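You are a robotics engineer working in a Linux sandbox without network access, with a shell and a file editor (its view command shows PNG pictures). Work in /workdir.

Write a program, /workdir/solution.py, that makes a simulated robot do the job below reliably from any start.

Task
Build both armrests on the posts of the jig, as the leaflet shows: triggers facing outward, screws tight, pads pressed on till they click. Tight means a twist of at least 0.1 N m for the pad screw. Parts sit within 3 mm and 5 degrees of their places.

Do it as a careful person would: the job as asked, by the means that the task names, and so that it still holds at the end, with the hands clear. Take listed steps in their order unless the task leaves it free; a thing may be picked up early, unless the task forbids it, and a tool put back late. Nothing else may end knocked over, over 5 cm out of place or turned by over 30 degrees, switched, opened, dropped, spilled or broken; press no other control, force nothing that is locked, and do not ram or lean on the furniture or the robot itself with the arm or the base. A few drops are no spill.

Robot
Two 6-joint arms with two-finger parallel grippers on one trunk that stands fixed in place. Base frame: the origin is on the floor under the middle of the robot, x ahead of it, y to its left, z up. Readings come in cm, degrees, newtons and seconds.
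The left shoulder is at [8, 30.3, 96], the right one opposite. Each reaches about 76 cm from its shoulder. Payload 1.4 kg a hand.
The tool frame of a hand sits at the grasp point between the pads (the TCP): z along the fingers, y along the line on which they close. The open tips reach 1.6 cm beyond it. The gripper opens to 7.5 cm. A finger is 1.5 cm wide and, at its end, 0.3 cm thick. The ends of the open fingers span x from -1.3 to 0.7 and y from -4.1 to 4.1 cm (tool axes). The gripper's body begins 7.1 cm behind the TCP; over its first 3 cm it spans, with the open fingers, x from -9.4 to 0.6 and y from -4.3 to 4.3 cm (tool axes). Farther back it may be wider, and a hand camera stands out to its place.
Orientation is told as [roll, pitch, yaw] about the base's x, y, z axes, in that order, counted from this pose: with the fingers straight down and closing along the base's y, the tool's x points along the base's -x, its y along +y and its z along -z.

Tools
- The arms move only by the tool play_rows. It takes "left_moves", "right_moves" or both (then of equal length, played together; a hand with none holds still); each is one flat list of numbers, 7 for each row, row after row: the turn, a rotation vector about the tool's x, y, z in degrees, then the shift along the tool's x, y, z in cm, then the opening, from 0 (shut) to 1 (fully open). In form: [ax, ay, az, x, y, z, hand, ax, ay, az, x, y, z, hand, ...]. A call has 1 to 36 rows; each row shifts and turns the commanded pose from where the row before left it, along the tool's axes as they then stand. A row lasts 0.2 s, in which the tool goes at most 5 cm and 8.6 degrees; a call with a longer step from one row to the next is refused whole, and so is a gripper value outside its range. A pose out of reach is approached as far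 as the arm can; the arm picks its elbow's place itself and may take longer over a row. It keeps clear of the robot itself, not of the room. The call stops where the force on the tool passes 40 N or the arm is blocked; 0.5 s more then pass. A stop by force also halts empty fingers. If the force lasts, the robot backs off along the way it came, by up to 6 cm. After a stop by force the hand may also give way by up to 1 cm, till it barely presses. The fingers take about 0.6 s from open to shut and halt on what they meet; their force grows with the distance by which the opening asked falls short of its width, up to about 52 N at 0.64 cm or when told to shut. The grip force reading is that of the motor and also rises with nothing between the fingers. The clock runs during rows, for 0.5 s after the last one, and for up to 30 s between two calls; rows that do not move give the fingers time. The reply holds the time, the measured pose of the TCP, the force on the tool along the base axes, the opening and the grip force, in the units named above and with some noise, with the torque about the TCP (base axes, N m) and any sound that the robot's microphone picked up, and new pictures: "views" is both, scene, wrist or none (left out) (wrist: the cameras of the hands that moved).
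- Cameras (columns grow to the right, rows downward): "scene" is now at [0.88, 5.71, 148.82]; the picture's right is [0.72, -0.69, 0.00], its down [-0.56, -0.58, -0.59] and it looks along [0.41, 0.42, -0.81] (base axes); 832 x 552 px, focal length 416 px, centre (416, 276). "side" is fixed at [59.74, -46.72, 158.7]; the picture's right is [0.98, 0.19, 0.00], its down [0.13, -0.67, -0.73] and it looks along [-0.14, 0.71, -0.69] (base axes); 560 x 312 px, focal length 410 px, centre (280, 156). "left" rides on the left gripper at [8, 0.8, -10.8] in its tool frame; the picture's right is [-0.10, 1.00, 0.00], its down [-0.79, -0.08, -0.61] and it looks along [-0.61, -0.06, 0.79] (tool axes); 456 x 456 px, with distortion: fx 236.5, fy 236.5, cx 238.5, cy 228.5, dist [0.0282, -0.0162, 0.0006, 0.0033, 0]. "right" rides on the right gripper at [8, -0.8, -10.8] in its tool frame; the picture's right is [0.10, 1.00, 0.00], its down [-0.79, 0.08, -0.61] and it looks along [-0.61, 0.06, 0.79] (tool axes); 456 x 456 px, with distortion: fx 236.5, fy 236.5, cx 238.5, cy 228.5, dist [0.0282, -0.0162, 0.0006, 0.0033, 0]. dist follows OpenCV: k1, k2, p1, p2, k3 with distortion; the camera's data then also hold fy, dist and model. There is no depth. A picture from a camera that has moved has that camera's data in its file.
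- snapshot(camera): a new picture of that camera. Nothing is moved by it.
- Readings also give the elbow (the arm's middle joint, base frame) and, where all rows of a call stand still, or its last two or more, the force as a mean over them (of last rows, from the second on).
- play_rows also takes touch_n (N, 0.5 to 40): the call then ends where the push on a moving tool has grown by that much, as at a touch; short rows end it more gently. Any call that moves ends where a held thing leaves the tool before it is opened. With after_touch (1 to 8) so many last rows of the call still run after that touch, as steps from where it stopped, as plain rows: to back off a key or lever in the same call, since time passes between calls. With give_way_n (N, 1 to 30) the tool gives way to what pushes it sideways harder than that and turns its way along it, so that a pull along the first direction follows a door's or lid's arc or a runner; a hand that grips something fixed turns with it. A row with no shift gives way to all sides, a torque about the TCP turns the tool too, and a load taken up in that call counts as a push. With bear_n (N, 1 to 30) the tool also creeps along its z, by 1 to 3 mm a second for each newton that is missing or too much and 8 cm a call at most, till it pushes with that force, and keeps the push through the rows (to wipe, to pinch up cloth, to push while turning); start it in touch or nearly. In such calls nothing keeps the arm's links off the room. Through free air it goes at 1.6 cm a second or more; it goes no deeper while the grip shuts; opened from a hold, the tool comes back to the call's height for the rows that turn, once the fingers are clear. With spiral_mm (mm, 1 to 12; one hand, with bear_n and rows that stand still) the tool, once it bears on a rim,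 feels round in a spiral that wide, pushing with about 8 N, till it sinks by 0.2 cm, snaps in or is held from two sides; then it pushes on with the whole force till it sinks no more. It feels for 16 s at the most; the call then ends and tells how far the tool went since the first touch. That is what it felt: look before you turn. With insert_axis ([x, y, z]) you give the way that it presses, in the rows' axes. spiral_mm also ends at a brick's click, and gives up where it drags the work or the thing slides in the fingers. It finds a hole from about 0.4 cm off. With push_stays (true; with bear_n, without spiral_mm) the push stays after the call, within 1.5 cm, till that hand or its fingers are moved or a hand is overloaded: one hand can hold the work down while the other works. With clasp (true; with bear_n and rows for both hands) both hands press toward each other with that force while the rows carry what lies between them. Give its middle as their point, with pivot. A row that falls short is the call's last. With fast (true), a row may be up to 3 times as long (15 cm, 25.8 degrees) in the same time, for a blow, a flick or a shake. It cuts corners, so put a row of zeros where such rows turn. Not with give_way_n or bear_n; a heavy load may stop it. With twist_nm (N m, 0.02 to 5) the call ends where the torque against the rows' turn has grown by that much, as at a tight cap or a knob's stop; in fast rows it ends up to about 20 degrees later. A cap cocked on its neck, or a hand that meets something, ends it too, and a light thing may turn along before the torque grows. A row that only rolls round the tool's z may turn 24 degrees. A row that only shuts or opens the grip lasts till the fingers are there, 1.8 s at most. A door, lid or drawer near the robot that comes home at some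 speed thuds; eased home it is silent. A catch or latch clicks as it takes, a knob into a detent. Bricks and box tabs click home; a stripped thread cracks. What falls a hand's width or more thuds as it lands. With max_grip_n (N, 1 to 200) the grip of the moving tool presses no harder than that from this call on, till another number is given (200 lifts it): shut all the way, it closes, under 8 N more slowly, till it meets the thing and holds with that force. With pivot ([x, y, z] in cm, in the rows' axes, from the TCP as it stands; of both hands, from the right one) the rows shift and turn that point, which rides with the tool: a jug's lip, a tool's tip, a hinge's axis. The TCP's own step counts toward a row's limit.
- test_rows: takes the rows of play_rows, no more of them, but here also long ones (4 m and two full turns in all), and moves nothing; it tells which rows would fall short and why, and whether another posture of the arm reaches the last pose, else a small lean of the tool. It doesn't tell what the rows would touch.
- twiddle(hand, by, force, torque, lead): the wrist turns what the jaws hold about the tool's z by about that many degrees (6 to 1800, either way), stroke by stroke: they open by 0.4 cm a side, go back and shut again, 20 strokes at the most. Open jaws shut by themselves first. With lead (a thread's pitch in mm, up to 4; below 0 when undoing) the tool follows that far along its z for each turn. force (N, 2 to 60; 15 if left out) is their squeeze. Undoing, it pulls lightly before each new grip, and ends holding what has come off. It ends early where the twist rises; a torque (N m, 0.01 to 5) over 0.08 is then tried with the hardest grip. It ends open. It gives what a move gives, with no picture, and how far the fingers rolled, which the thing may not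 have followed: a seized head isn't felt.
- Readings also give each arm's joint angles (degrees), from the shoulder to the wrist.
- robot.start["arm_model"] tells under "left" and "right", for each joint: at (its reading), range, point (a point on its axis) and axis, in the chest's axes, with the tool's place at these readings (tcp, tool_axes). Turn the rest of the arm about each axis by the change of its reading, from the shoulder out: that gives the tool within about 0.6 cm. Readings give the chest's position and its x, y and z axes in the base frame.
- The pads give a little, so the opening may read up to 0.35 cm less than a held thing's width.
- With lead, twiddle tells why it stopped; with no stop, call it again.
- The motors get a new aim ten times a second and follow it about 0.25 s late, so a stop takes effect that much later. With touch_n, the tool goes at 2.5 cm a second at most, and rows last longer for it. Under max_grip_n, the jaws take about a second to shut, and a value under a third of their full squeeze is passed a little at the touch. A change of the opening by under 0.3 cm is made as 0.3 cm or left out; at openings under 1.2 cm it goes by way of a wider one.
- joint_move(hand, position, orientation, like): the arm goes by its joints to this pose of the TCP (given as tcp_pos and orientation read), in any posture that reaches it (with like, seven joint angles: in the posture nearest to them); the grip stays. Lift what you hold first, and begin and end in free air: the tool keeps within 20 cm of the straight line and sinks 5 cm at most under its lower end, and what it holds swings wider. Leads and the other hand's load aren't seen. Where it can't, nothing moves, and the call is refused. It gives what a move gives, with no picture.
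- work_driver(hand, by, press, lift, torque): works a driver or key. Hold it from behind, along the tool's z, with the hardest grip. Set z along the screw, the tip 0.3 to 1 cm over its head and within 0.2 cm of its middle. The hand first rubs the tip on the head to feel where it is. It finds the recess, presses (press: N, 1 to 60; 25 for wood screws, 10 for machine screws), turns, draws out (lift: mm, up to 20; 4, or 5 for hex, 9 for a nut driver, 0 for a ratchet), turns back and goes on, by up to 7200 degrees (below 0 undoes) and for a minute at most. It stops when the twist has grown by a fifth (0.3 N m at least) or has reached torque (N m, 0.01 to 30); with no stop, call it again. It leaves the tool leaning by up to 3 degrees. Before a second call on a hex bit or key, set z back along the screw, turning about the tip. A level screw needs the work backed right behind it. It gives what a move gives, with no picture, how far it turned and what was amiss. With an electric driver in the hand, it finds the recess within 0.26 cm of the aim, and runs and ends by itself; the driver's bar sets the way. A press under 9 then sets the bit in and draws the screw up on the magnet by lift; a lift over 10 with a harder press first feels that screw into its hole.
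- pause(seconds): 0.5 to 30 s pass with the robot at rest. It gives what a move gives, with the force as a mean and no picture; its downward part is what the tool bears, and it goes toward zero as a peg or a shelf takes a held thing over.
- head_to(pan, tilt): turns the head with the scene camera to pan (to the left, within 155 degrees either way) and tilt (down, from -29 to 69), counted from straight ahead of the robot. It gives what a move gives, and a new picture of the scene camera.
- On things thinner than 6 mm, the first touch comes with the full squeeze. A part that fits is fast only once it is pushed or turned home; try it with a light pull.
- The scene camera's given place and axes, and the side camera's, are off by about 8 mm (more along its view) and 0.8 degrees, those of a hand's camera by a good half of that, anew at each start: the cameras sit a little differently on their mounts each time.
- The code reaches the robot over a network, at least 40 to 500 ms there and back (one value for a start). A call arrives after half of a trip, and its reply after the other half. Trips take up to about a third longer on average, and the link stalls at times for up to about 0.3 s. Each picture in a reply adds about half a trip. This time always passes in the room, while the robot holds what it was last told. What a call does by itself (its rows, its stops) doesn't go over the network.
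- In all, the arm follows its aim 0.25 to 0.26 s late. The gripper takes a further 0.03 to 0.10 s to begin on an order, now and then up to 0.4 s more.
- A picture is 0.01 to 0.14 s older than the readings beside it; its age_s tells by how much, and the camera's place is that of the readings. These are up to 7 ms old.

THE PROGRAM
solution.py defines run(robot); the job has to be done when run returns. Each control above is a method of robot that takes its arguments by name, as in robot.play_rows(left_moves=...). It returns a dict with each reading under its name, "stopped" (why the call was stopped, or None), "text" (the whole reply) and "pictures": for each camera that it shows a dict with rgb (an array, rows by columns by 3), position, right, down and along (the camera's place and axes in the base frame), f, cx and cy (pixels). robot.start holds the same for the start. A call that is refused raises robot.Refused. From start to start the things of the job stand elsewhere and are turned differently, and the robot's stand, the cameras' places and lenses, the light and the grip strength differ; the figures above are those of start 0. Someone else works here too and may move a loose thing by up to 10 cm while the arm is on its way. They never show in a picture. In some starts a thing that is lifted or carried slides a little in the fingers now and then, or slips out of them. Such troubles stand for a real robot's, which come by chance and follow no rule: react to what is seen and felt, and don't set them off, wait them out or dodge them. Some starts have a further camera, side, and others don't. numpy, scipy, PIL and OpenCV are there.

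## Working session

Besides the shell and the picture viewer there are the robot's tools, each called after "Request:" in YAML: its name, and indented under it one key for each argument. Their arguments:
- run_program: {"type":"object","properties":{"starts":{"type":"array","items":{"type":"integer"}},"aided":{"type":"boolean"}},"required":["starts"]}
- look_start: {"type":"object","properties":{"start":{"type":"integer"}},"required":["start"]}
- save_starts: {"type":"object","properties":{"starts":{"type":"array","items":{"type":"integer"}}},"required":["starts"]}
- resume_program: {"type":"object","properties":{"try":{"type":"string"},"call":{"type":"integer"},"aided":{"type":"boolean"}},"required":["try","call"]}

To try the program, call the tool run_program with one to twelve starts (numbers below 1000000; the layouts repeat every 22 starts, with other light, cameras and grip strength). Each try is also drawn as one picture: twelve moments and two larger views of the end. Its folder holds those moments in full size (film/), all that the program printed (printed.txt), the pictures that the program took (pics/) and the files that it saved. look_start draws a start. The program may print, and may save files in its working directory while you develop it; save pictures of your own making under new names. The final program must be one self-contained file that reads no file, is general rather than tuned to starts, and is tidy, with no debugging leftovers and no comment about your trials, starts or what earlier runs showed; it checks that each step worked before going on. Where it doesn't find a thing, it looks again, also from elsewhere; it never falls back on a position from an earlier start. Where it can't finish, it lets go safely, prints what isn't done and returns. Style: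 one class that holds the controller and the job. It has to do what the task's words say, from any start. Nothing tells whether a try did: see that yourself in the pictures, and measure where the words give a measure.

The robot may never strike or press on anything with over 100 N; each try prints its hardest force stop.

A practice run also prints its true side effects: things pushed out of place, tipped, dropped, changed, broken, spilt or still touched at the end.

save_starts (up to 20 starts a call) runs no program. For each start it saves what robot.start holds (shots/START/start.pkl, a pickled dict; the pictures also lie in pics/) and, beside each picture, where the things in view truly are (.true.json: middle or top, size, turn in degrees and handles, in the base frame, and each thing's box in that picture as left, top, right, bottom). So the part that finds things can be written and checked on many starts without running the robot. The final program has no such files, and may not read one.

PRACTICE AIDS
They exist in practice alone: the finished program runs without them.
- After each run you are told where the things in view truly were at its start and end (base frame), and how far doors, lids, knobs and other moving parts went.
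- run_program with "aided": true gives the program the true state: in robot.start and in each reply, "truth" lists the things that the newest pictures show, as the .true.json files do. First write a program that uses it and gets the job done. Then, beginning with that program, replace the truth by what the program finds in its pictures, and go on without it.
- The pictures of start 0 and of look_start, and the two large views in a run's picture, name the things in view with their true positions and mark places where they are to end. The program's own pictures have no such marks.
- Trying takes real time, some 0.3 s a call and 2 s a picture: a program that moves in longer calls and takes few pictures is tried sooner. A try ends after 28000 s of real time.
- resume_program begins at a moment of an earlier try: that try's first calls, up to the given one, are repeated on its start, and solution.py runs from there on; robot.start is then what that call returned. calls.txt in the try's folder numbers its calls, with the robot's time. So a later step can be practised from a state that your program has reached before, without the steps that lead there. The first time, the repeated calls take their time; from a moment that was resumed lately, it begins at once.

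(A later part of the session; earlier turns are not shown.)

```bash
cd /workdir && ./nt.sh 026 measured 130
```

```text
29 move column left 1.99 True [-12 31 113 -1.00 56 -36] [44 51 69 21 120 32]
30 pre-grasp 202.00 0.91 [-0.12 0.11 -0.00 0.16 -0.03 -0.06] [-0.17 -0.01 -0.00 0.25 -0.29 -0.31]
32   settle [0.29 0.22 -0.49 0.18 -0.08 0.30] [-12 30 113 -0.06 57 -37]
33   settle [-0.12 -0.02 -0.05 -0.27 0.28 -0.08] [-12 31 113 -1.42 57 -37]
34   settle [-0.09 -0.06 0.00 -0.35 0.19 -0.16] [-12 31 114 -1.45 57 -37]
35   settle [0.13 0.01 0.12 -0.02 -0.50 -0.14] [-13 31 114 -0.73 57 -37]
36   settle [-0.01 0.02 0.01 -0.10 0.12 0.14] [-13 31 114 -1.23 57 -37]
37 gripped [0.00 0.01 -0.02 -0.00 0.05 -0.20] 3.76 50.70
43   settle [0.11 -0.09 -0.08 -0.16 -0.11 0.11] [44 48 60 34 121 33]
44   settle [-0.05 0.02 -0.14 0.16 0.25 -0.01] [44 48 60 34 121 33]
45   settle [0.03 -0.02 -0.09 -0.02 0.07 0.12] [44 48 60 34 121 33]
47 hover [0.12 0.14 6.48] [-0.16 0.22 -0.29] lag [0.17 -0.35 -0.34 -0.63 0.31 0.02]
47   settle [-0.05 -0.21 -0.07 -0.22 -0.16 0.29] [44 48 60 34 121 33]
48   settle [-0.04 0.07 -0.04 0.52 -0.22 0.21] [44 48 60 34 121 33]
49   settle [0.02 -0.03 0.06 0.24 -0.36 0.24] [44 48 60 34 121 33]
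51 hover [0.10 0.02 6.38] [-0.17 -0.20 -0.06] lag [0.24 -0.34 -0.55 -0.61 0.30 0.02]
51   settle [-0.04 -0.08 0.03 0.20 -0.17 0.06] [44 48 60 34 121 33]
52   settle [0.03 -0.01 0.10 0.28 -0.37 0.20] [44 48 60 34 120 33]
54 hover [0.00 -0.07 6.29] [-0.40 -0.37 -0.43] lag [0.25 -0.35 -0.60 -0.63 0.31 0.00]
54   settle [0.04 0.03 0.12 0.38 -0.40 0.43] [44 48 60 34 120 33]
55   settle [0.04 -0.04 0.11 0.31 -0.39 0.24] [44 48 60 34 121 33]
56   settle [0.01 -0.02 0.15 0.35 -0.35 0.24] [44 48 60 34 121 33]
57 dipped [-0.06 0.06 5.78] [-0.75 0.01 -0.24] lag [0.22 -0.23 -0.53 -0.72 0.32 0.02]
58 lowered [-0.04 0.07 4.52] [-0.48 -0.28 -0.09] lag [0.30 -0.14 -0.29 -0.14 0.57 -0.03]
59 lowered [-0.00 0.07 3.20] [-0.39 -0.21 -0.04] lag [0.17 -0.22 -0.28 -0.04 0.47 -0.06]
60 lowered [-0.02 0.04 2.01] [-0.19 -0.12 -0.09] lag [0.09 -0.12 -0.32 -0.03 0.33 0.02]
61 lowered [-0.00 0.08 0.82] [-0.21 -0.00 -0.03] lag [0.12 -0.21 -0.16 -0.16 0.27 0.07]
62 lowered [0.08 0.14 -0.01] [0.02 0.12 0.18] lag [0.10 -0.05 0.18 -0.64 -0.01 0.00]
63 lowered [0.10 0.17 -0.03] [0.10 0.16 0.24] lag [0.09 -0.01 0.11 -0.56 -0.14 0.06]
65 down [0.03 0.02 -0.02] [-0.02 0.23 0.84] lag [0.09 -0.01 0.11 -0.56 -0.14 0.06]
65 CHECKPOINT held t=186 real=97
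69 inspected [199 0.91 178 0.84] [0.01 0.03 -0.04 -0.16 0.15 0.85]
70 TRUTH column [([55.6, -5.0, 81.7], -89.0, 0, {})]
70 CHECKPOINT column0 t=191 real=104
73 move column right 3.72 False [18 50 71 41 104 38] [56 39 89 38 109 54]
74 pre-grasp 117.00 0.94 [-0.03 -0.09 0.02 -0.04 0.04 -0.24] [0.07 0.08 0.10 -0.06 -0.04 -0.10]
76   settle [0.26 0.06 -0.81 0.12 0.02 -0.18] [18 49 70 43 105 38]
77   settle [0.03 -0.01 0.12 0.02 0.58 0.00] [18 49 72 40 105 38]
78   settle [0.10 -0.07 0.06 -0.15 0.34 -0.20] [18 49 72 40 105 38]
79   settle [0.05 0.03 0.05 0.15 0.51 -0.05] [18 49 72 40 105 38]
80 gripped [-0.07 0.06 -0.02 0.06 0.52 0.03] 3.76 50.60
81 ^^^^^^^^^^^^^^^^^^^^^^^^^^^^^^^^
  File "/tmp/SRC.py", line 1472, in mount
    self.put_down(move.arm, move.target)
    ~~~~~~~~~~~~~^^^^^^^^^^^^^^^^^^^^^^^
  File "/tmp/SRC.py", line 1358, in put_down
    self.travel(arm, shift(z=3) @ goal)
    ~~~~~~~~~~~^^^^^^^^^^^^^^^^^^^^^^^^
  File "/tmp/SRC.py", line 926, in travel
    way = self.route(arm, goal)
  File "/tmp/SRC.py", line 918, in route
    raise Trouble('no free way for the %s arm' % arm.name)
devb.Trouble: no free way for the right arm

81 CHECKPOINT fail t=228 real=147
81 END t=228 real=147 cpu=17
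```

```bash
cd /workdir && cat > t40.py <<'E'
from dv import *
class R: start={}
D=Dev(R,'runs/026_start14/state_fail.pkl');a=D.arms['right']
print([(t.kind,fmt(t.pose[:3,3])) for t in D.things]);st=D.joints(a);goal=np.array([56,36,87,42,109,54.])
for p,q in ((st,st+[0,-12,2,6,0,0]),(st+[0,-12,2,6,0,0],goal)): print(fmt(D.clearance(a,np.linspace(p,q,12))),fmt(D.clearance(a,np.linspace(p,q,3),partner=False)))
print(a.held in D.things,D.joints(D.arms['left']))
E
python3 t40.py 2>&1 | tail -12
```

```text
[('jig', '[54 1.26 74]'), ('block', '[54 1.26 74]'), ('driver', '[69 -15 75]'), ('holder', '[69 -15 74]'), ('pad', '[54 49 74]'), ('pad', '[39 -38 74]'), ('column', '[54 -5.74 77]'), ('column', '[54 -16 74]'), ('plate', '[57 21 74]'), ('plate', '[54 -26 74]'), ('trigger', '[41 19 74]'), ('trigger', '[43 -18 74]'), ('screw', '[42 13 74]'), ('screw', '[38 -13 74]'), ('screw', '[66 13 74]'), ('spring', '[30 12 74]'), ('spring', '[41 -27 74]'), ('spring', '[76 -4.16 74]'), ('spring', '[70 37 74]'), ('spring', '[67 -50 74]'), ('spring', '[42 -50 74]'), ('column', '[56 -17 78]')]
[-1.19 -1.16 -0.53 -0.61 -1.18 -0.47 0.29 1.05 1.80 2.54 3.28 4.01] [-1.19 -0.09 4.01]
[4.01 3.08 2.06 -0.05 -0.83 0.12 1.30 1.82 3.82 2.98 2.36 2.84] [4.01 1.02 2.84]
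True [-116.2    11.85   71.86   62.25   89.29   -0.54]
```

```bash
cd /workdir && python3 - <<'E'
s=open('src/d_look.py').read()
s=s.replace("norm(twin.pose[:2, 3] - pose[:2, 3]) > 1.8:","norm(twin.pose[:2, 3] - pose[:2, 3]) > (1.8 if kind in SHINY else 4):")
open('src/d_look.py','w').write(s)
s=open('src/e_plan.py').read()
s=s.replace("onward[:, None] + 2])","onward[:, None] + 3])")
open('src/e_plan.py','w').write(s)
s=open('src/f_job.py').read()
a=s.index("        for aside in SEARCH:");b=s.index("            for _ in range(2):\n                self.dip")
s=s[:a]+'''        for aside in SEARCH:
            for _ in range(6):
                self.settle(arm, goal(part.entry, aside), tip(), 0.12, 0.7, part.aim, 4)
                self.measure(arm, seat.host)
                tell('hover')
                if self.settle(arm, goal(part.entry, aside), tip(), 0.05, 0.9, 1.3 * part.aim, 0):
                    break
'''+s[b:]
open('src/f_job.py','w').write(s)
s=open('src/b1_shapes.py').read()
for k,v in dict(column=.07,trigger=.035,spring=.04,plate=.05,screw=.05,pad=.06,driver=.05).items():
    i=s.index("    '%s': Record(count"%k);j=s.index("squeeze=",i);s=s[:j]+"aim=%s, "%v+s[j:]
open('src/b1_shapes.py','w').write(s)
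E
echo "state='/workdir/runs/026_start14/state_column0.pkl';kinds=('column','trigger')" > cfg.py
```

```text
(no output)
```

Request:
resume_program:
  try: "026_start14"
  call: 70
  aided: true

```text
start 14: the program ran to its end; ended at 301 s after 43 calls; force stops 0; side effects: none; picture: runs/027_start14/film.png
truly, at the start (base frame, cm): arm column middle [54.2, 31.7, 78.2], turned -125.0 degrees; height trigger middle [42.3, 20.0, 74.8], turned -30.0 degrees; trigger spring middle [31.6, 13.2, 74.9], turned 105.0 degrees; pad plate middle [57.7, 21.4, 74.5], turned -102.0 degrees; arm column middle [57.4, -16.2, 78.2], turned 69.0 degrees; height trigger middle [43.8, -16.8, 74.8], turned 89.0 degrees; trigger spring middle [41.7, -26.1, 74.9], turned -49.0 degrees; pad plate middle [54.7, -25.4, 74.5], turned -86.0 degrees; pad screw middle [66.5, 13.4, 74.4], turned -91.0 degrees; pad screw middle [43.6, 14.0, 74.4], turned 78.0 degrees; arm pad middle [55.8, 49.9, 75.4], turned -115.0 degrees; pad screw middle [38.6, -12.0, 74.4], turned -152.0 degrees; arm pad middle [40.0, -36.8, 75.4], turned 82.0 degrees; short gas lift middle [36.6, 76.5, 84.1], turned -90.0 degrees; edge strip middle [54.1, -44.0, 74.4], turned -90.0 degrees; back slat middle [55.6, -49.0, 75.4], turned 0.0 degrees
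truly, at the end (base frame, cm): arm column middle [55.6, -5.0, 81.7], turned -89.0 degrees; height trigger middle [42.3, 20.0, 74.8], turned -30.0 degrees; trigger spring middle [31.6, 13.2, 74.9], turned 105.0 degrees; pad plate middle [57.7, 21.4, 74.5], turned -102.0 degrees; arm column middle [55.6, 9.0, 81.7], turned 90.0 degrees; height trigger middle [43.8, -16.8, 74.8], turned 89.0 degrees; trigger spring middle [41.7, -26.1, 74.9], turned -49.0 degrees; pad plate middle [54.7, -25.4, 74.5], turned -86.0 degrees; pad screw middle [43.6, 14.0, 74.4], turned 78.0 degrees; arm pad middle [55.8, 49.9, 75.4], turned -115.0 degrees; pad screw middle [38.6, -12.0, 74.4], turned -152.0 degrees; arm pad middle [40.0, -36.8, 75.4], turned 82.0 degrees
truly, parts that move: way bar (green end pushed in: it drives in; red: o slides from -5 (shut) to 5 (open) mm: 5 at the start, 5 to 5 on the way, 5 at the end; electric cross screwdriver shaft turns from 0 (shut) to 360 (open) degrees: 0 at the start, 0 to 0 on the way, 0 at the end
```

```bash
cd /workdir && ./nt.sh 027 'measured|settle' 130
```

```text
73 move column right 3.41 True [24 39 101 3.59 122 35] [46 58 56 29 122 36]
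74 pre-grasp 202.00 0.87 [0.00 -0.06 0.01 -0.08 0.02 -0.38] [0.06 0.07 0.02 -0.13 -0.00 -0.13]
78 gripped [0.04 0.00 0.03 0.09 -0.07 0.02] 3.76 50.90
90 hover [0.22 -0.13 6.74] [0.32 -0.02 0.53] lag [-0.05 -0.45 0.44 -0.74 0.33 0.07]
93 hover [0.05 0.02 6.17] [0.75 -0.34 0.31] lag [0.07 -0.45 -0.56 -0.44 0.32 0.03]
94 dipped [-0.03 -0.07 5.56] [1.21 0.12 0.30] lag [0.01 -0.64 -0.13 -0.71 0.33 0.03]
95 lowered [-0.09 -0.06 4.05] [0.44 -0.08 -0.11] lag [0.07 -0.27 -0.45 0.02 0.34 -0.18]
96 lowered [-0.04 -0.07 3.05] [0.30 -0.02 -0.07] lag [0.07 -0.19 0.17 -0.60 0.27 -0.09]
97 lowered [0.00 -0.09 1.57] [0.14 0.09 0.04] lag [0.06 -0.26 -0.55 0.30 0.20 0.06]
98 lowered [-0.07 -0.06 0.86] [0.19 0.12 -0.07] lag [0.00 -0.07 0.36 -0.91 0.13 -0.06]
99 lowered [0.04 -0.03 -0.07] [-0.04 0.14 0.10] lag [0.01 -0.15 0.10 -0.35 0.10 0.20]
100 lowered [0.04 -0.07 -0.12] [-0.06 0.19 0.06] lag [0.02 -0.12 0.06 -0.36 0.01 0.23]
102 down [0.05 0.02 -0.03] [-0.05 -0.26 -0.17] lag [0.02 -0.12 0.06 -0.36 0.01 0.23]
102 CHECKPOINT held t=267 real=95
106 inspected [198 0.87 202 0.88] [0.00 -0.03 -0.04 0.25 -0.14 -0.45]
107 TRUTH column [([55.6, 9.0, 81.7], 90.0, 0, {})]
107 CHECKPOINT column1 t=272 real=101
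113 Traceback (most recent call last):
  File "/workdir/x5.py", line 12, in run
    thing,seat=D.mount(kind,[s for p in D.posts if kind not in p.parts for s in D.seats(kind,p)]);seat.post.parts[kind]=thing
               ~~~~~~~^^^^^^^^^^^^^^^^^^^^^^^^^^^^^^^^^^^^^^^^^^^^^^^^^^^^^^^^^^^^^^^^^^^^^^^^^^^
  File "/tmp/SRC.py", line 1465, in mount
    thing = self.find(kind)
  File "/tmp/SRC.py", line 1317, in find
    raise Trouble('no %s was found' % kind)
devb.Trouble: no trigger was found

113 CHECKPOINT fail t=301 real=134
113 END t=301 real=134 cpu=16
```

```bash
cd /workdir && sed -n 106,115p runs/027_start14/calls.txt; python3 lp.py 027_start14 3 0.8 0 832 0 552 108 109 110 111 112 113; cp v/a.png v/b.png
```

```text
106 272.3 s snapshot
107 272.6 s snapshot
108 280.2 s play_rows
109 288.1 s play_rows
110 290.1 s play_rows
111 291.2 s head_to
112 296.2 s head_to
113 300.9 s head_to
```

View /workdir/v/b.png

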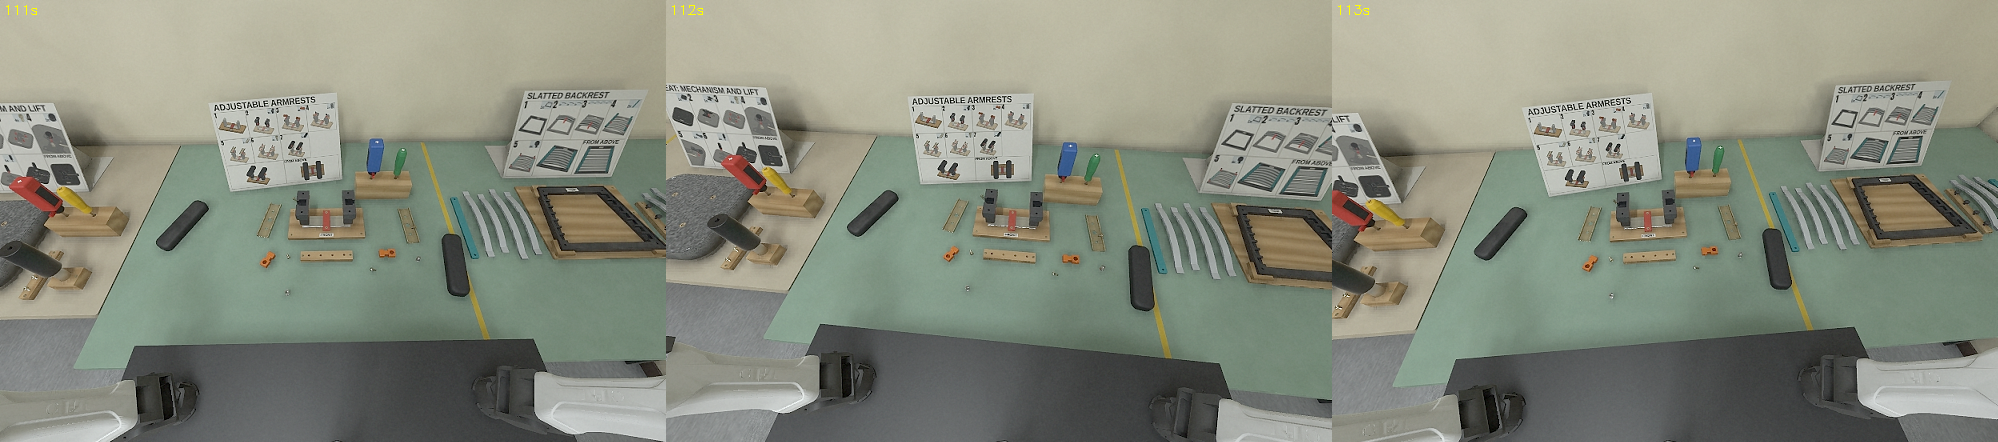

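```bash
cd /workdir && python3 - <<'E'
s=open('src/f_job.py').read()
s=s.replace("""                place = apply(guess.pose, PARTS[kind].middle)
                view = self.examine(place + [0, 0, 3.5 * (kind == 'column')], PARTS[kind].distance)
""","""                place = apply(guess.pose, PARTS[kind].middle)
                place[2] = place_beads(guess.pose, box_beads(BOXES[kind]))[:, 2].max() + 0.1
                view = self.examine(place, PARTS[kind].distance)
""")
open('src/f_job.py','w').write(s)
E
echo "state='/workdir/runs/027_start14/state_column1.pkl';kinds=('column','trigger','spring','plate')" > cfg.py
```

```text
(no output)
```

Request:
resume_program:
  try: "027_start14"
  call: 107
  aided: true

```text
start 14: the program ran to its end; ended at 578 s after 179 calls; force stops 0; side effects: ar trigger1 is still touched; picture: runs/028_start14/film.png
truly, at the start (base frame, cm): arm column middle [54.2, 31.7, 78.2], turned -125.0 degrees; height trigger middle [42.3, 20.0, 74.8], turned -30.0 degrees; trigger spring middle [31.6, 13.2, 74.9], turned 105.0 degrees; pad plate middle [57.7, 21.4, 74.5], turned -102.0 degrees; arm column middle [57.4, -16.2, 78.2], turned 69.0 degrees; height trigger middle [43.8, -16.8, 74.8], turned 89.0 degrees; trigger spring middle [41.7, -26.1, 74.9], turned -49.0 degrees; pad plate middle [54.7, -25.4, 74.5], turned -86.0 degrees; pad screw middle [66.5, 13.4, 74.4], turned -91.0 degrees; pad screw middle [43.6, 14.0, 74.4], turned 78.0 degrees; arm pad middle [55.8, 49.9, 75.4], turned -115.0 degrees; pad screw middle [38.6, -12.0, 74.4], turned -152.0 degrees; arm pad middle [40.0, -36.8, 75.4], turned 82.0 degrees; short gas lift middle [36.6, 76.5, 84.1], turned -90.0 degrees; edge strip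 middle [54.1, -44.0, 74.4], turned -90.0 degrees; back slat middle [55.6, -49.0, 75.4], turned 0.0 degrees
truly, at the end (base frame, cm): arm column middle [55.6, -5.0, 81.7], turned -89.0 degrees; height trigger middle [42.3, 20.0, 74.8], turned -30.0 degrees; trigger spring middle [31.6, 13.2, 74.9], turned 105.0 degrees; pad plate middle [57.7, 21.4, 74.5], turned -102.0 degrees; arm column middle [55.6, 9.0, 81.7], turned 90.0 degrees; height trigger middle [55.9, 10.4, 86.8], turned 84.0 degrees; trigger spring middle [41.7, -26.1, 74.9], turned -49.0 degrees; pad plate middle [54.7, -25.4, 74.5], turned -86.0 degrees; pad screw middle [66.5, 13.4, 74.4], turned -91.0 degrees; arm pad middle [55.8, 49.9, 75.4], turned -115.0 degrees; arm pad middle [40.0, -36.8, 75.4], turned 82.0 degrees; electric cross screwdriver middle [70.0, -13.8, 89.9], turned -90.0 degrees; way bar (green end pushed in: it drives in; red: o middle [69.5, -13.8, 84.8], slid to 0.5 (shut -0.5, open 0.5); cross screwdriver middle [70.0, -22.3, 84.1], turned -90.0 degrees; leaflet middle [83.1, 18.0, 87.3], turned -82.0 degrees
truly, parts that move: way bar (green end pushed in: it drives in; red: o slides from -5 (shut) to 5 (open) mm: 5 at the start, 5 to 5 on the way, 5 at the end; electric cross screwdriver shaft turns from 0 (shut) to 360 (open) degrees: 0 at the start, 0 to 0 on the way, 0 at the end
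```

```bash
cd /workdir && ./nt.sh 028 'measured|settle' 130
```

```text
109 move trigger left 4.37 True [60 69 52 30 130 49] [27 33 97 4.68 108 18]
112 pre-grasp 159.00 0.94 [0.05 0.06 0.02 -0.02 -0.04 0.08] [0.17 -0.06 0.07 0.00 0.08 0.06]
118 gripped [-0.03 -0.07 -0.06 -0.15 -0.39 -0.15] 4.79 28.70
130 hover [-0.24 -0.02 2.16] [-0.46 0.50 0.06] lag [-0.01 -0.10 0.12 -0.00 -0.04 0.01]
136 hover [-0.08 -0.14 2.25] [-0.83 -0.26 0.61] lag [0.13 -0.11 0.13 0.03 0.01 -0.09]
137 dipped [-0.08 -0.24 1.68] [-0.55 -0.49 0.70] lag [0.09 0.22 0.34 0.35 -0.13 -0.05]
138 dipped [-0.12 -0.35 1.70] [-0.77 -0.40 0.73] lag [0.02 0.38 0.38 0.65 -0.17 -0.11]
144 hover [0.10 -0.14 1.94] [-0.23 -0.09 0.49] lag [-0.01 -0.05 -0.04 0.02 0.03 0.02]
150 hover [-0.09 -0.01 1.92] [-0.01 0.22 -0.18] lag [0.10 -0.07 0.07 0.01 0.03 -0.00]
153 hover [-0.01 -0.05 1.94] [0.07 0.09 0.12] lag [-0.01 -0.10 0.11 -0.01 -0.02 -0.03]
154 dipped [-0.05 -0.15 1.74] [0.17 0.05 0.12] lag [0.05 0.32 0.39 0.06 -0.01 -0.06]
155 dipped [-0.08 -0.16 1.73] [0.16 0.09 0.09] lag [0.10 0.50 0.41 0.09 0.06 -0.04]
159 hover [0.11 -0.01 1.79] [0.20 -0.30 0.34] lag [-0.01 -0.19 0.32 -0.02 -0.01 0.00]
163 hover [0.07 -0.05 1.83] [0.10 -0.17 0.48] lag [0.09 -0.19 0.30 -0.00 -0.01 -0.11]
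164 dipped [0.05 -0.10 1.71] [0.08 -0.17 0.50] lag [0.07 0.44 0.31 0.20 -0.03 -0.11]
165 dipped [0.05 -0.12 1.71] [0.06 -0.16 0.50] lag [0.11 0.49 0.32 0.25 -0.02 -0.09]
172 hover [-0.17 -0.01 2.01] [0.33 -0.18 -0.34] lag [0.10 -0.35 0.13 0.01 0.01 0.02]
175 hover [-0.12 -0.02 2.04] [0.22 -0.26 0.15] lag [0.11 -0.35 0.16 0.01 0.00 0.00]
176 dipped [-0.15 -0.07 1.78] [0.38 -0.34 0.15] lag [0.21 0.43 0.34 0.10 0.02 0.01]
177 dipped [-0.19 -0.17 1.72] [0.23 -0.25 0.14] lag [0.13 0.42 0.35 0.42 0.03 0.04]
182 hover [-0.00 -0.17 1.87] [0.27 -0.72 0.57] lag [0.01 -0.25 0.36 0.01 -0.03 -0.00]
183 dipped [-0.05 -0.22 1.80] [0.20 -0.64 0.53] lag [0.17 0.55 0.34 0.26 0.03 -0.02]
184 dipped [-0.05 -0.24 1.76] [0.19 -0.72 0.54] lag [-0.01 0.51 0.41 0.27 -0.06 0.03]
188 hover [0.01 -0.04 2.07] [-0.13 -0.75 0.65] lag [0.02 -0.01 0.03 -0.01 0.00 0.00]
189 dipped [0.02 -0.06 1.72] [0.15 -0.91 0.68] lag [0.01 0.40 0.17 0.03 -0.05 -0.02]
190 dipped [-0.01 -0.08 1.72] [0.14 -0.87 0.64] lag [0.08 0.46 0.25 0.03 0.02 0.01]
196 hover [-0.14 -0.05 1.85] [0.03 -0.78 0.32] lag [-0.05 -0.26 0.24 -0.00 -0.01 0.00]
197 dipped [-0.16 -0.04 1.73] [0.17 -0.80 0.28] lag [-0.04 0.50 0.29 -0.02 0.05 -0.01]
198 dipped [-0.16 -0.05 1.72] [0.16 -0.79 0.27] lag [0.01 0.50 0.31 -0.00 0.06 0.01]
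205 hover [0.14 -0.12 1.96] [0.20 -0.18 0.93] lag [-0.08 -0.08 0.38 -0.02 0.04 0.04]
208 hover [0.07 -0.10 1.96] [0.17 -0.32 0.39] lag [-0.13 -0.03 0.36 -0.01 0.00 0.00]
209 dipped [0.06 -0.14 1.72] [0.28 -0.37 0.39] lag [-0.12 0.42 0.42 0.18 -0.02 -0.10]
210 dipped [0.03 -0.19 1.75] [0.17 -0.32 0.39] lag [-0.07 0.50 0.45 0.28 -0.01 -0.01]
214 hover [-0.04 0.03 1.92] [0.53 -0.20 0.21] lag [-0.07 -0.03 0.42 0.01 -0.03 -0.01]
215 dipped [-0.01 0.06 1.75] [0.71 -0.24 0.21] lag [0.02 0.58 0.39 0.02 0.04 0.04]
216 dipped [-0.03 -0.00 1.72] [0.64 -0.20 0.21] lag [-0.07 0.44 0.45 0.16 0.02 0.01]
223 hover [-0.09 -0.25 2.30] [-0.13 -0.26 0.32] lag [-0.11 0.04 0.42 0.03 -0.03 -0.00]
224 dipped [-0.09 -0.17 1.75] [0.38 -0.42 0.24] lag [-0.00 0.56 0.37 0.14 0.08 -0.01]
225 dipped [-0.08 -0.18 1.75] [0.35 -0.44 0.28] lag [-0.16 0.54 0.36 0.17 0.01 -0.03]
231 hover [0.06 -0.08 1.94] [-0.03 -0.43 0.85] lag [-0.08 0.03 0.21 0.04 -0.00 -0.03]
235 hover [0.10 0.05 1.86] [0.06 -1.01 0.78] lag [-0.12 -0.03 0.23 -0.02 0.01 -0.06]
236 dipped [0.08 0.06 1.70] [0.18 -1.01 0.73] lag [-0.02 0.50 0.20 0.06 0.08 -0.08]
237 dipped [0.08 0.06 1.70] [0.18 -1.01 0.73] lag [0.00 0.50 0.21 0.06 0.08 -0.07]
244 hover [-0.13 -0.04 2.13] [-0.11 -0.91 0.63] lag [0.01 -0.05 0.25 -0.02 -0.01 0.01]
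245 dipped [-0.11 -0.01 1.70] [0.24 -1.08 0.63] lag [-0.03 0.45 0.27 0.09 0.00 0.01]
246 dipped [-0.13 -0.01 1.70] [0.24 -1.06 0.59] lag [-0.01 0.51 0.27 0.10 0.05 0.02]
253 hover [0.07 -0.08 1.91] [0.14 -0.48 0.56] lag [-0.01 -0.19 0.25 -0.07 0.02 -0.00]
256 hover [-0.02 -0.15 1.98] [0.14 -0.43 0.46] lag [-0.04 -0.15 0.21 -0.00 0.01 -0.03]
260 hover [0.06 -0.15 1.97] [0.06 -0.70 0.73] lag [-0.04 -0.12 0.21 -0.02 0.00 0.01]
261 dipped [0.06 -0.08 1.71] [0.36 -0.78 0.68] lag [-0.03 0.53 0.18 -0.02 0.08 0.00]
262 dipped [0.05 -0.11 1.72] [0.28 -0.73 0.67] lag [-0.03 0.50 0.15 0.09 0.10 -0.02]
267 hover [0.02 0.03 1.99] [0.05 -0.87 -0.03] lag [-0.03 -0.03 0.22 0.02 0.01 0.03]
268 dipped [0.05 0.06 1.71] [0.30 -0.95 -0.03] lag [0.03 0.50 0.20 0.09 0.08 0.01]
269 dipped [0.05 0.05 1.69] [0.26 -0.91 -0.04] lag [0.04 0.53 0.13 0.23 0.11 0.02]
274 hover [-0.16 -0.14 2.13] [-0.32 -0.18 0.15] lag [0.00 0.03 0.15 -0.03 -0.03 -0.01]
275 dipped [-0.14 -0.11 1.68] [0.02 -0.35 0.13] lag [-0.01 0.45 0.12 0.15 -0.03 0.01]
276 dipped [-0.14 -0.18 1.69] [-0.16 -0.36 0.21] lag [-0.05 0.44 0.10 0.36 -0.14 -0.02]
283 hover [0.13 -0.10 1.96] [0.40 -0.23 0.16] lag [0.07 -0.03 -0.01 -0.02 -0.02 0.01]
284 dipped [0.15 -0.10 1.73] [0.57 -0.31 0.18] lag [0.12 0.50 -0.02 0.09 -0.01 0.04]
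285 dipped [0.17 -0.11 1.73] [0.64 -0.28 0.16] lag [0.17 0.49 0.09 -0.05 0.08 0.05]
286 ir/x5.py", line 12, in run
    thing,seat=D.mount(kind,[s for p in D.posts if kind not in p.parts for s in D.seats(kind,p)]);seat.post.parts[kind]=thing
               ~~~~~~~^^^^^^^^^^^^^^^^^^^^^^^^^^^^^^^^^^^^^^^^^^^^^^^^^^^^^^^^^^^^^^^^^^^^^^^^^^^
  File "/tmp/SRC.py", line 1473, in mount
    self.insert(move.arm, move)
    ~~~~~~~~~~~^^^^^^^^^^^^^^^^
  File "/tmp/SRC.py", line 1436, in insert
    raise Trouble('the %s does not go in' % arm.held.kind)
devb.Trouble: the trigger does not go in

286 CHECKPOINT fail t=578 real=384
286 END t=578 real=384 cpu=16
```

```bash
cd /workdir && python3 ov.py 028 4 112 130 153 283 && cp v/a.png v/b.png; grep measured runs/028_start14/notes.txt | head -4 | cut -c1-220
```

```text
123 measured [129 0.77 28 0.96] [0.14 -0.08 -0.08 0.02 0.80 -0.97] [-0.11 0.20 0.03 -0.09 -0.01 -0.10] [0.05 -0.04 -0.07 0.03 0.52 0.11] [-0.00 0.00 0.01 -0.49 -0.05 -0.02]
130 measured [128 0.77 36 0.67] [0.01 0.01 -0.00 -0.15 0.16 -0.58] [0.05 -0.20 -0.07 0.21 -0.09 0.18] [-0.01 -0.05 -0.13 0.03 -0.01 0.13] [0.01 -0.01 -0.02 -0.00 0.04 0.06]
136 measured [129 0.78 41 0.85] [-0.01 -0.01 0.01 -0.55 0.05 -0.07] [-0.03 -0.00 -0.01 -0.07 0.02 -0.08] [-0.02 -0.01 -0.00 -0.01 0.00 0.02] [-0.01 -0.02 -0.01 0.12 -0.05 0.07]
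144 measured [128 0.71 37 0.95] [0.02 0.00 -0.03 -0.15 -0.41 -0.20] [-0.02 0.14 0.09 -0.05 0.00 -0.13] [0.02 -0.01 -0.02 0.06 0.06 -0.00] [0.01 0.01 -0.01 0.28 -0.18 0.03]
```

View /workdir/v/b.png

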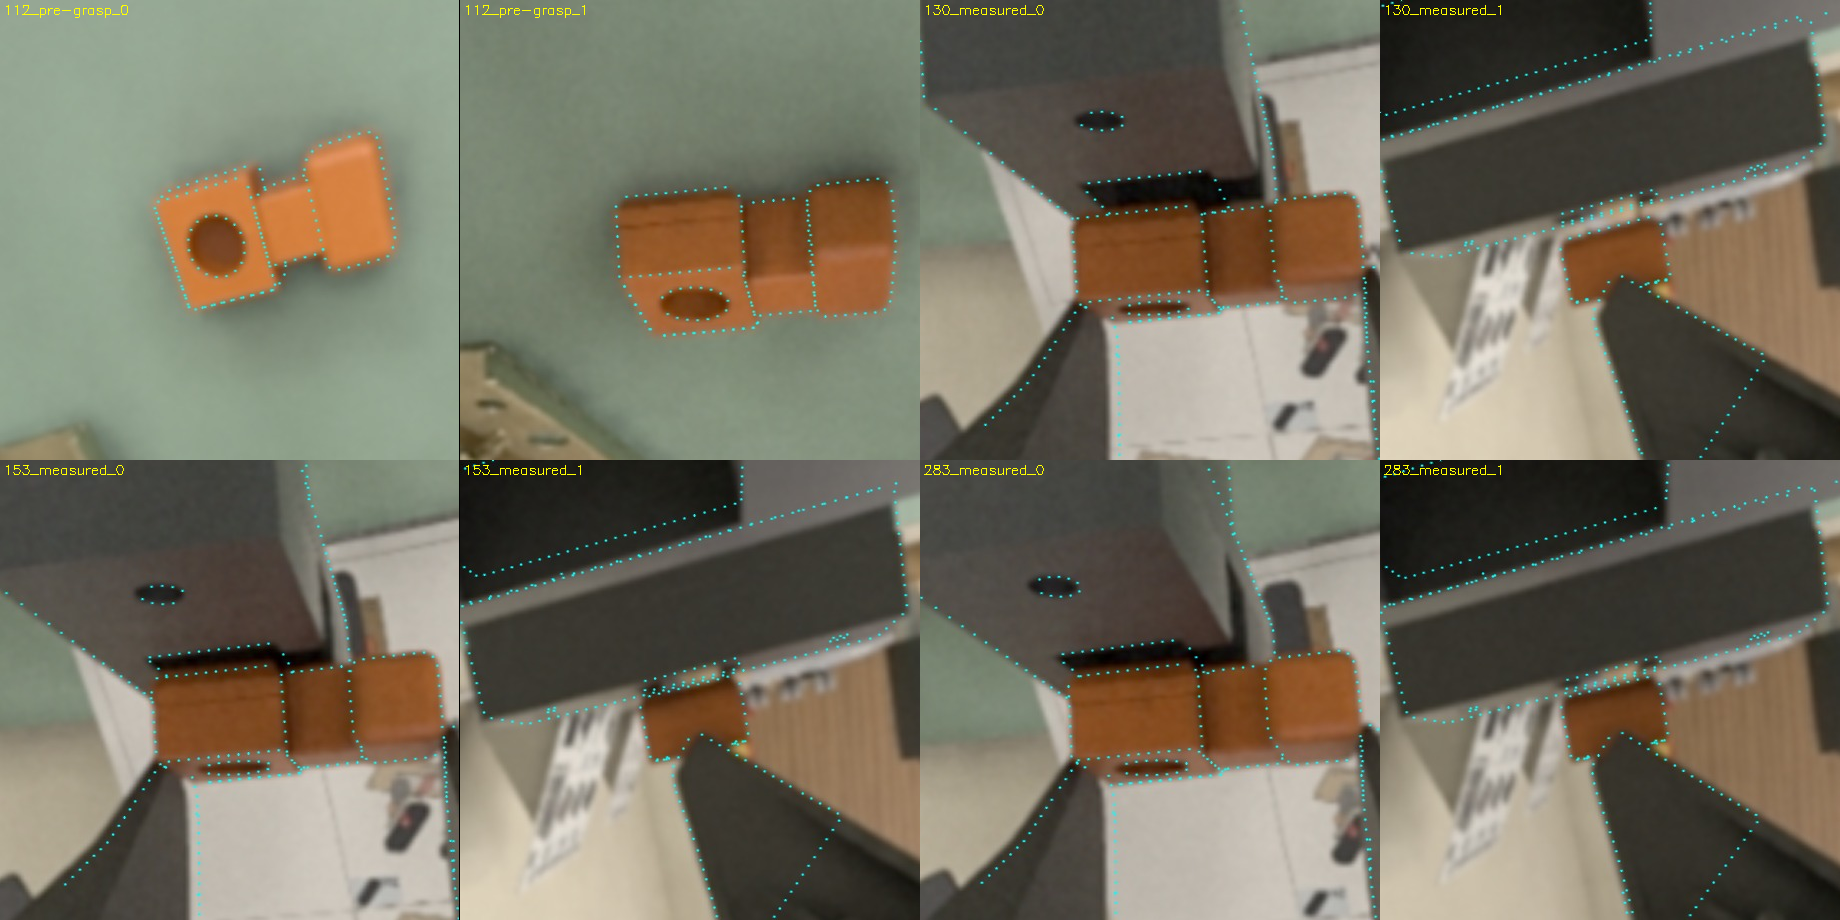

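```bash
cd /workdir && python3 - <<'E'
s=open('src/b3_vision.py').read()
s=s.replace("""def fit(sightings""",'''def edge_slopes(view, spots, normals):
    """For points on an outline, how many pixels it moves along its normal for each cm that the point moves."""
    eye = world(view.camera)
    seen = apply(inv(eye), spots)
    return np.c_[normals, -(normals * seen[:, :2]).sum(1) / seen[:, 2]] * view.focal[0] / seen[:, 2:] @ eye[:3, :3].T


def information(view, item, others):
    """How well a view tells the shifts and turns of a body, along the body's own axes."""
    points, normals, _, _ = outline_points(view, item, others)
    slopes = edge_slopes(view, apply(world(item), points), normals) @ world(item)[:3, :3]
    jacobian = np.c_[slopes, np.radians(np.cross(points, slopes))]
    jacobian -= jacobian.sum(0) / (len(points) + 6)
    return jacobian.T @ jacobian / (0.4 + len(points) / 100)


def fit(sightings''')
s=s.replace("""                eye, spots = world(view.camera), apply(world(item), points)
                seen = apply(inv(eye), spots)
                miss = (pixels(view, seen) * normals).sum(1) - targets
                slope = np.c_[normals, -(normals * seen[:, :2]).sum(1) / seen[:, 2]] * view.focal[0] / seen[:, 2:] @ eye[:3, :3].T
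""","""                spots = apply(world(item), points)
                miss = (project(view, spots) * normals).sum(1) - targets
                slope = edge_slopes(view, spots, normals)
""")
open('src/b3_vision.py','w').write(s)
s=open('src/f_job.py').read()
a=s.index("    def post_observer(");b=s.index("    def measure(")
s=s[:a]+'''    def post_observer(self, arm, part):
        """Bring the other hand's camera to where it best adds to what this hand's camera tells of a part."""
        observer, marks = self.other(arm), np.array(PARTS[part.kind].marks)
        observer.opening = FULL_OPENING
        hands, parts = self.robot_bodies()
        parts = [piece for piece in parts if hands[arm.name] in lineage(piece)]

        def telling(viewer, q):
            camera = body('block', forward(viewer, q) @ viewer.mount)
            blockers = [piece for piece in parts if piece.kind != 'camera' or viewer is observer]
            return information(Record(**{**vars(viewer.lens), 'camera': camera, 'robot_parts': blockers}), part, self.things)

        def doubt(q):
            covariance = np.linalg.inv(own + telling(observer, q))
            levers = np.vstack([np.c_[np.eye(3), np.radians(np.cross(np.eye(3), mark)).T] for mark in marks])
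            return np.diag(levers @ covariance @ levers.T) @ np.tile([1, 1, 0.3], len(marks))

        own = telling(arm, self.joints(arm)) + np.diag([0.3, 0.3, 0.3, 4, 4, 4]) ** 2 * 0 + np.diag(np.array([0.3, 0.3, 0.3, 4, 4, 4]) ** -2.0)
        for near, far in ((13, 22), (20, 34)):
            options, rays = self.viewpoints(observer, apply(world(part), marks.mean(0)), near, far, clear=False)
            options = options[unit(rays)[:, 2] > 0.2]
            if len(options) > 3:
                self.travel(observer, min(options[:70], key=doubt))
                return

'''.replace(" + np.diag([0.3, 0.3, 0.3, 4, 4, 4]) ** 2 * 0","")+s[b:]
s=s.replace("self.post_observer(arm, apply(arm.held.pose, part.marks))","self.post_observer(arm, arm.held)")
s=s.replace("""        results = fit([(view, held) for view in views] + scene, others, (4, 3, 2, 2), 3)""","""        results = fit([(view, held) for view in views] + scene, others, (5, 4, 3, 3, 2, 2), 3)""")
open('src/f_job.py','w').write(s)
s=open('src/d_look.py').read()
s=s.replace('''    def viewpoints(self, arm, points, near, far, gap=2.0, count=3000):
        """Joint angles from which the hand's camera has the points in free view, and the directions from them to the camera."""
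        random, target = self.random.uniform, np.mean(points, axis=0)
''','''    def viewpoints(self, arm, target, near, far, gap=2.0, clear=True, count=3000):
        """Joint angles from which the hand's camera looks at a point, and the ways from the point to the camera."""
        random = self.random.uniform
''')
a=s.index("        hands, parts = self.robot_bodies()\n        partner");b=s.index("        q, eyes = q[:450]")
s=s[:a]+'''        if clear:
            hands, parts = self.robot_bodies()
            partner = [(part, 0.2) for part in parts if hands[self.other(arm).name] in lineage(part)]
            free = ~hidden(eyes, target, partner + [(thing, -0.05) for thing in self.things if thing.kind not in SHINY])
            q, eyes = q[free], eyes[free]
'''+s[b:]
s=s.replace("self.viewpoints(arm, [apply(self.jig.pose, [-3, 0, 3])], 22","self.viewpoints(arm, apply(self.jig.pose, [-3, 0, 3]), 22").replace("self.viewpoints(arm, [place],","self.viewpoints(arm, place,")
open('src/d_look.py','w').write(s)
s=open('src/c_motion.py').read()
s=s.replace("""            arm.mount = arm.given_mount = inv(arm.read_pose) @ picture_pose(robot.start['pictures'][arm.name])
""","""            arm.lens = make_view(robot.start['pictures'][arm.name], None, [])
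            arm.mount = arm.given_mount = inv(arm.read_pose) @ picture_pose(robot.start['pictures'][arm.name])
""")
open('src/c_motion.py','w').write(s)
s=open('src/a_geo.py').read()
s=s.replace("GRIP_DOUBT = [0.15, 0.04, 0.15, 0.7, 3, 0.7]","GRIP_DOUBT = [0.15, 0.06, 0.15, 2.5, 3, 2.5]")
open('src/a_geo.py','w').write(s)
s=open('src/b1_shapes.py').read()
s=s.replace("pinch(0, 0, 0.95, heading, tilt), 4.9, 0, 0.8)","pinch(0, 0, 0.6, heading, tilt), 4.9, 0, 1.15)").replace("marks=[[-1.35, 0, 0], [1.5, 0, 0.7]]","marks=[[-1.35, 0, 0], [-2.4, 0, 0], [0.5, 0, 0]]")
open('src/b1_shapes.py','w').write(s)
s=open('devb.py').read()
s=s.replace("[vars(a).setdefault('load',np.zeros(6)) for a in s.arms.values()]","[vars(a).setdefault('lens',make_view(pickle.load(open('/workdir/shots/14/start.pkl','rb'))['pictures'][a.name],None,[])) for a in s.arms.values()]")
open('devb.py','w').write(s)
s=open('src/f_job.py').read()
s=s.replace("for aside in SEARCH:","for aside in SEARCH[:5]:")
open('src/f_job.py','w').write(s)
E
ls shots/14; python3 -c "import devb"
```

```text
pics
start.pkl
```

Request:
resume_program:
  try: "027_start14"
  call: 107
  aided: true

```text
start 14: the program ran to its end; ended at 624 s after 167 calls; force stops 0; side effects: none; picture: runs/029_start14/film.png
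truly, at the start (base frame, cm): arm column middle [54.2, 31.7, 78.2], turned -125.0 degrees; height trigger middle [42.3, 20.0, 74.8], turned -30.0 degrees; trigger spring middle [31.6, 13.2, 74.9], turned 105.0 degrees; pad plate middle [57.7, 21.4, 74.5], turned -102.0 degrees; arm column middle [57.4, -16.2, 78.2], turned 69.0 degrees; height trigger middle [43.8, -16.8, 74.8], turned 89.0 degrees; trigger spring middle [41.7, -26.1, 74.9], turned -49.0 degrees; pad plate middle [54.7, -25.4, 74.5], turned -86.0 degrees; pad screw middle [66.5, 13.4, 74.4], turned -91.0 degrees; pad screw middle [43.6, 14.0, 74.4], turned 78.0 degrees; arm pad middle [55.8, 49.9, 75.4], turned -115.0 degrees; pad screw middle [38.6, -12.0, 74.4], turned -152.0 degrees; arm pad middle [40.0, -36.8, 75.4], turned 82.0 degrees; short gas lift middle [36.6, 76.5, 84.1], turned -90.0 degrees; edge strip middle [54.1, -44.0, 74.4], turned -90.0 degrees; back slat middle [55.6, -49.0, 75.4], turned 0.0 degrees
truly, at the end (base frame, cm): arm column middle [55.6, -5.0, 81.7], turned -90.0 degrees; height trigger middle [55.6, -6.3, 85.1], turned -89.0 degrees; trigger spring middle [31.6, 13.2, 74.9], turned 105.0 degrees; pad plate middle [57.7, 21.4, 74.5], turned -102.0 degrees; arm column middle [55.6, 9.0, 81.7], turned 90.0 degrees; height trigger middle [55.6, 10.3, 85.1], turned 90.0 degrees; pad plate middle [54.7, -25.4, 74.5], turned -86.0 degrees; pad screw middle [43.6, 14.0, 74.4], turned 78.0 degrees; arm pad middle [55.8, 49.9, 75.4], turned -115.0 degrees; pad screw middle [53.2, -26.9, 75.1], turned 69.0 degrees; pad screw middle [38.6, -12.0, 74.4], turned -152.0 degrees; arm pad middle [40.0, -36.8, 75.4], turned 82.0 degrees; way bar (green end pushed in: it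 drives in; red: o middle [69.5, -13.8, 84.8], slid to 0.5 (shut -0.5, open 0.5); electric cross screwdriver middle [70.0, -13.8, 89.9], turned -90.0 degrees
truly, parts that move: way bar (green end pushed in: it drives in; red: o slides from -5 (shut) to 5 (open) mm: 5 at the start, 5 to 5 on the way, 5 at the end; electric cross screwdriver shaft turns from 0 (shut) to 360 (open) degrees: 0 at the start, 0 to 0 on the way, 0 at the end
```

```bash
cd /workdir && ./nt.sh 029 'measured|settle' 130
```

```text
109 move trigger left 4.35 True [60 70 52 29 130 49] [27 34 98 4.01 108 18]
112 pre-grasp 153.00 0.96 [0.07 0.04 0.02 -0.04 -0.04 0.07] [0.16 -0.04 0.03 -0.03 0.08 0.12]
116 gripped [0.04 -0.00 -0.01 -0.25 -0.04 0.14] 4.79 28.70
127 hover [-0.31 -0.02 2.13] [-0.29 0.10 0.88] lag [-0.01 -0.07 0.02 0.00 0.01 0.01]
131 hover [-0.08 -0.10 2.16] [-0.21 -0.69 0.38] lag [-0.03 -0.02 -0.09 0.01 0.00 -0.00]
132 dipped [-0.01 0.04 1.24] [0.64 -1.15 0.39] lag [-0.06 -0.02 -0.10 0.08 -0.05 -0.02]
133 lowered [-0.16 0.05 0.95] [-0.10 -0.02 -0.12] lag [-0.21 0.19 0.07 0.58 -0.17 -0.15]
134 lowered [-0.16 0.04 0.95] [-0.08 0.06 -0.16] lag [-0.16 0.19 0.07 0.59 -0.06 -0.05]
136 down [0.01 0.09 1.01] [2.78 0.10 -0.59] lag [-0.16 0.19 0.07 0.59 -0.06 -0.05]
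136 CHECKPOINT held t=348 real=77
140 inspected [116 0.91 68 0.81] [0.00 0.03 0.10 1.00 0.41 -0.16]
141 TRUTH trigger [([55.6, 10.3, 85.1], 89.0, 0, {})]
141 CHECKPOINT trigger0 t=354 real=84
144 move trigger right 3.33 True [53 64 63 13 85 -4.46] [29 40 83 21 107 24]
147 pre-grasp 146.00 0.95 [0.14 -0.07 0.01 0.04 -0.02 -0.48] [0.14 0.15 0.15 -0.03 0.04 -0.21]
152 gripped [-0.05 0.02 0.00 0.17 0.26 -0.21] 4.79 29.40
165 hover [-0.14 0.03 2.11] [-0.02 0.39 0.47] lag [0.00 0.03 -0.08 0.01 0.04 0.00]
170 hover [-0.06 0.10 2.07] [0.60 0.20 0.26] lag [0.03 0.07 -0.27 0.01 0.01 0.04]
171 dipped [-0.05 0.08 1.67] [0.30 0.04 0.26] lag [0.09 0.42 -0.26 0.12 0.02 0.02]
172 dipped [-0.06 0.10 1.68] [0.29 0.03 0.26] lag [0.08 0.39 -0.13 0.04 0.02 0.02]
177 hover [-0.05 0.10 1.87] [0.34 0.21 0.38] lag [0.04 -0.42 0.03 -0.01 -0.01 -0.01]
183 hover [0.05 0.01 1.92] [0.12 0.13 -0.14] lag [0.09 -0.36 0.11 -0.04 -0.04 -0.03]
189 hover [-0.03 0.07 1.98] [0.47 0.28 0.24] lag [0.07 -0.34 0.15 0.02 -0.01 0.01]
190 dipped [-0.00 0.02 1.64] [0.23 0.08 0.19] lag [-0.05 0.43 0.09 0.10 -0.12 -0.03]
191 dipped [-0.03 0.06 1.62] [0.26 0.11 0.20] lag [-0.04 0.35 0.15 0.16 -0.09 -0.01]
198 hover [0.12 -0.01 2.10] [-0.21 -0.27 0.47] lag [-0.01 -0.41 0.14 -0.09 -0.01 0.00]
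203 hover [-0.01 0.10 2.21] [-0.28 0.29 -0.58] lag [0.09 -0.38 0.12 -0.00 -0.00 -0.04]
204 dipped [0.06 0.06 1.66] [-0.69 -0.04 -0.65] lag [-0.02 0.42 0.12 0.09 -0.10 -0.02]
205 dipped [0.02 0.13 1.67] [-0.58 0.02 -0.65] lag [0.02 0.37 0.22 0.19 -0.11 -0.02]
212 hover [-0.10 0.04 2.03] [-0.77 -0.01 0.16] lag [0.05 -0.04 0.07 -0.03 0.00 -0.01]
217 hover [-0.08 0.14 2.14] [-0.38 0.02 0.34] lag [0.02 -0.06 0.28 -0.03 0.01 0.00]
218 dipped [-0.08 0.17 1.67] [-0.58 -0.12 0.32] lag [0.11 0.41 0.23 0.33 -0.03 -0.00]
219 dipped [-0.08 0.14 1.69] [-0.65 -0.17 0.24] lag [-0.06 0.46 0.32 0.13 -0.09 -0.10]
226 hover [-0.12 0.04 2.17] [-0.63 0.26 0.51] lag [0.01 -0.03 0.07 0.04 0.01 0.04]
229 hover [-0.06 0.02 2.16] [-0.65 0.40 -0.05] lag [-0.08 -0.01 0.07 0.00 0.00 -0.00]
230 dipped [0.01 -0.09 1.34] [-1.33 0.01 -0.06] lag [-0.01 0.13 -0.05 0.19 0.02 0.02]
231 lowered [-0.03 0.06 1.05] [0.15 0.18 -0.11] lag [0.02 0.26 0.15 0.42 -0.06 -0.15]
232 lowered [-0.07 0.05 1.05] [0.20 0.10 0.11] lag [-0.03 0.28 0.13 0.51 -0.02 0.04]
234 down [-0.07 -0.05 1.05] [0.73 0.32 0.25] lag [-0.03 0.28 0.13 0.51 -0.02 0.04]
234 CHECKPOINT held t=535 real=298
238 inspected [132 0.94 62 0.81] [-0.00 -0.06 0.12 -0.66 0.60 0.59]
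239 TRUTH trigger [([55.6, -6.3, 85.1], -89.0, 0, {})]
239 CHECKPOINT trigger1 t=540 real=306
241 move spring right 3.72 True [22 30 129 7.12 136 71] [39 51 66 16 96 6.70]
242 pre-grasp 34.00 0.91 [0.01 -0.01 0.00 -0.01 0.00 -0.04] [0.05 0.00 0.02 -0.02 0.02 0.02]
246 gripped [0.05 -0.03 0.06 -0.02 0.09 -0.08] 1.07 21.50
258 hover [-0.06 0.18 1.33] [-0.08 -0.51 -0.05] lag [0.15 -0.07 -0.22 -0.14 -0.00 -0.02]
261 hover [0.06 -0.01 1.45] [-0.69 -0.55 0.17] lag [0.06 -0.11 -0.15 -0.00 0.02 -0.01]
262 dipped [0.02 0.04 1.10] [-0.41 -0.34 0.17] lag [0.09 0.16 -0.18 0.00 0.05 -0.07]
263 lowered [0.00 -0.00 0.28] [-0.11 -0.01 0.10] lag [0.04 0.35 0.03 0.51 -0.02 0.13]
264 lowered [0.01 -0.05 0.32] [-0.19 -0.05 -0.03] lag [0.08 0.35 0.08 0.55 -0.12 0.03]
266 down [0.02 -0.05 0.15] [0.24 -0.23 -0.39] lag [0.08 0.35 0.08 0.55 -0.12 0.03]
266 CHECKPOINT held t=603 real=384
270 inspected [12 0.67 8.00 0.88] [-0.01 -0.07 -0.20 0.61 -0.04 -0.25]
271 TRUTH spring [([55.7, 9.0, 85.8], 37.0, 0, {})]
271 CHECKPOINT spring0 t=609 real=392
274 y", line 12, in run
    thing,seat=D.mount(kind,[s for p in D.posts if kind not in p.parts for s in D.seats(kind,p)]);seat.post.parts[kind]=thing
               ~~~~~~~^^^^^^^^^^^^^^^^^^^^^^^^^^^^^^^^^^^^^^^^^^^^^^^^^^^^^^^^^^^^^^^^^^^^^^^^^^^
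  File "/tmp/SRC.py", line 1496, in mount
    move = self.choose_move(thing, seats)
  File "/tmp/SRC.py", line 1311, in choose_move
    raise Trouble('no grasp brings the %s to its place' % thing.kind)
devb.Trouble: no grasp brings the spring to its place

274 CHECKPOINT fail t=624 real=404
274 END t=624 real=404 cpu=26
```

```bash
cd /workdir && python3 ov.py 029 4 131 136 229 234 261 270 && cp v/a.png v/b.png; python3 - <<'E'
import json,glob
seen={}
for f in glob.glob('/workdir/shots/14/pics/*scene*.true.json'):
    d=json.load(open(f));d=d if isinstance(d,list) else d.get('things',d)
    for t in d: seen[t['name']]=t['size']
print(seen)
E
```

```text
{'arm column': [3.8, 9.6, 8.4], 'height trigger': [4.9, 2.4, 1.6], 'trigger spring': [1.2, 1.2, 1.9], 'pad plate': [4.0, 14.0, 1.1], 'pad screw': [1.1, 1.1, 1.8], 'arm pad': [5.6, 20.0, 2.8], 'short gas lift': [5.0, 5.0, 19.5], 'edge strip': [2.4, 24.6, 0.8], 'back slat': [26.8, 2.0, 2.8]}
```

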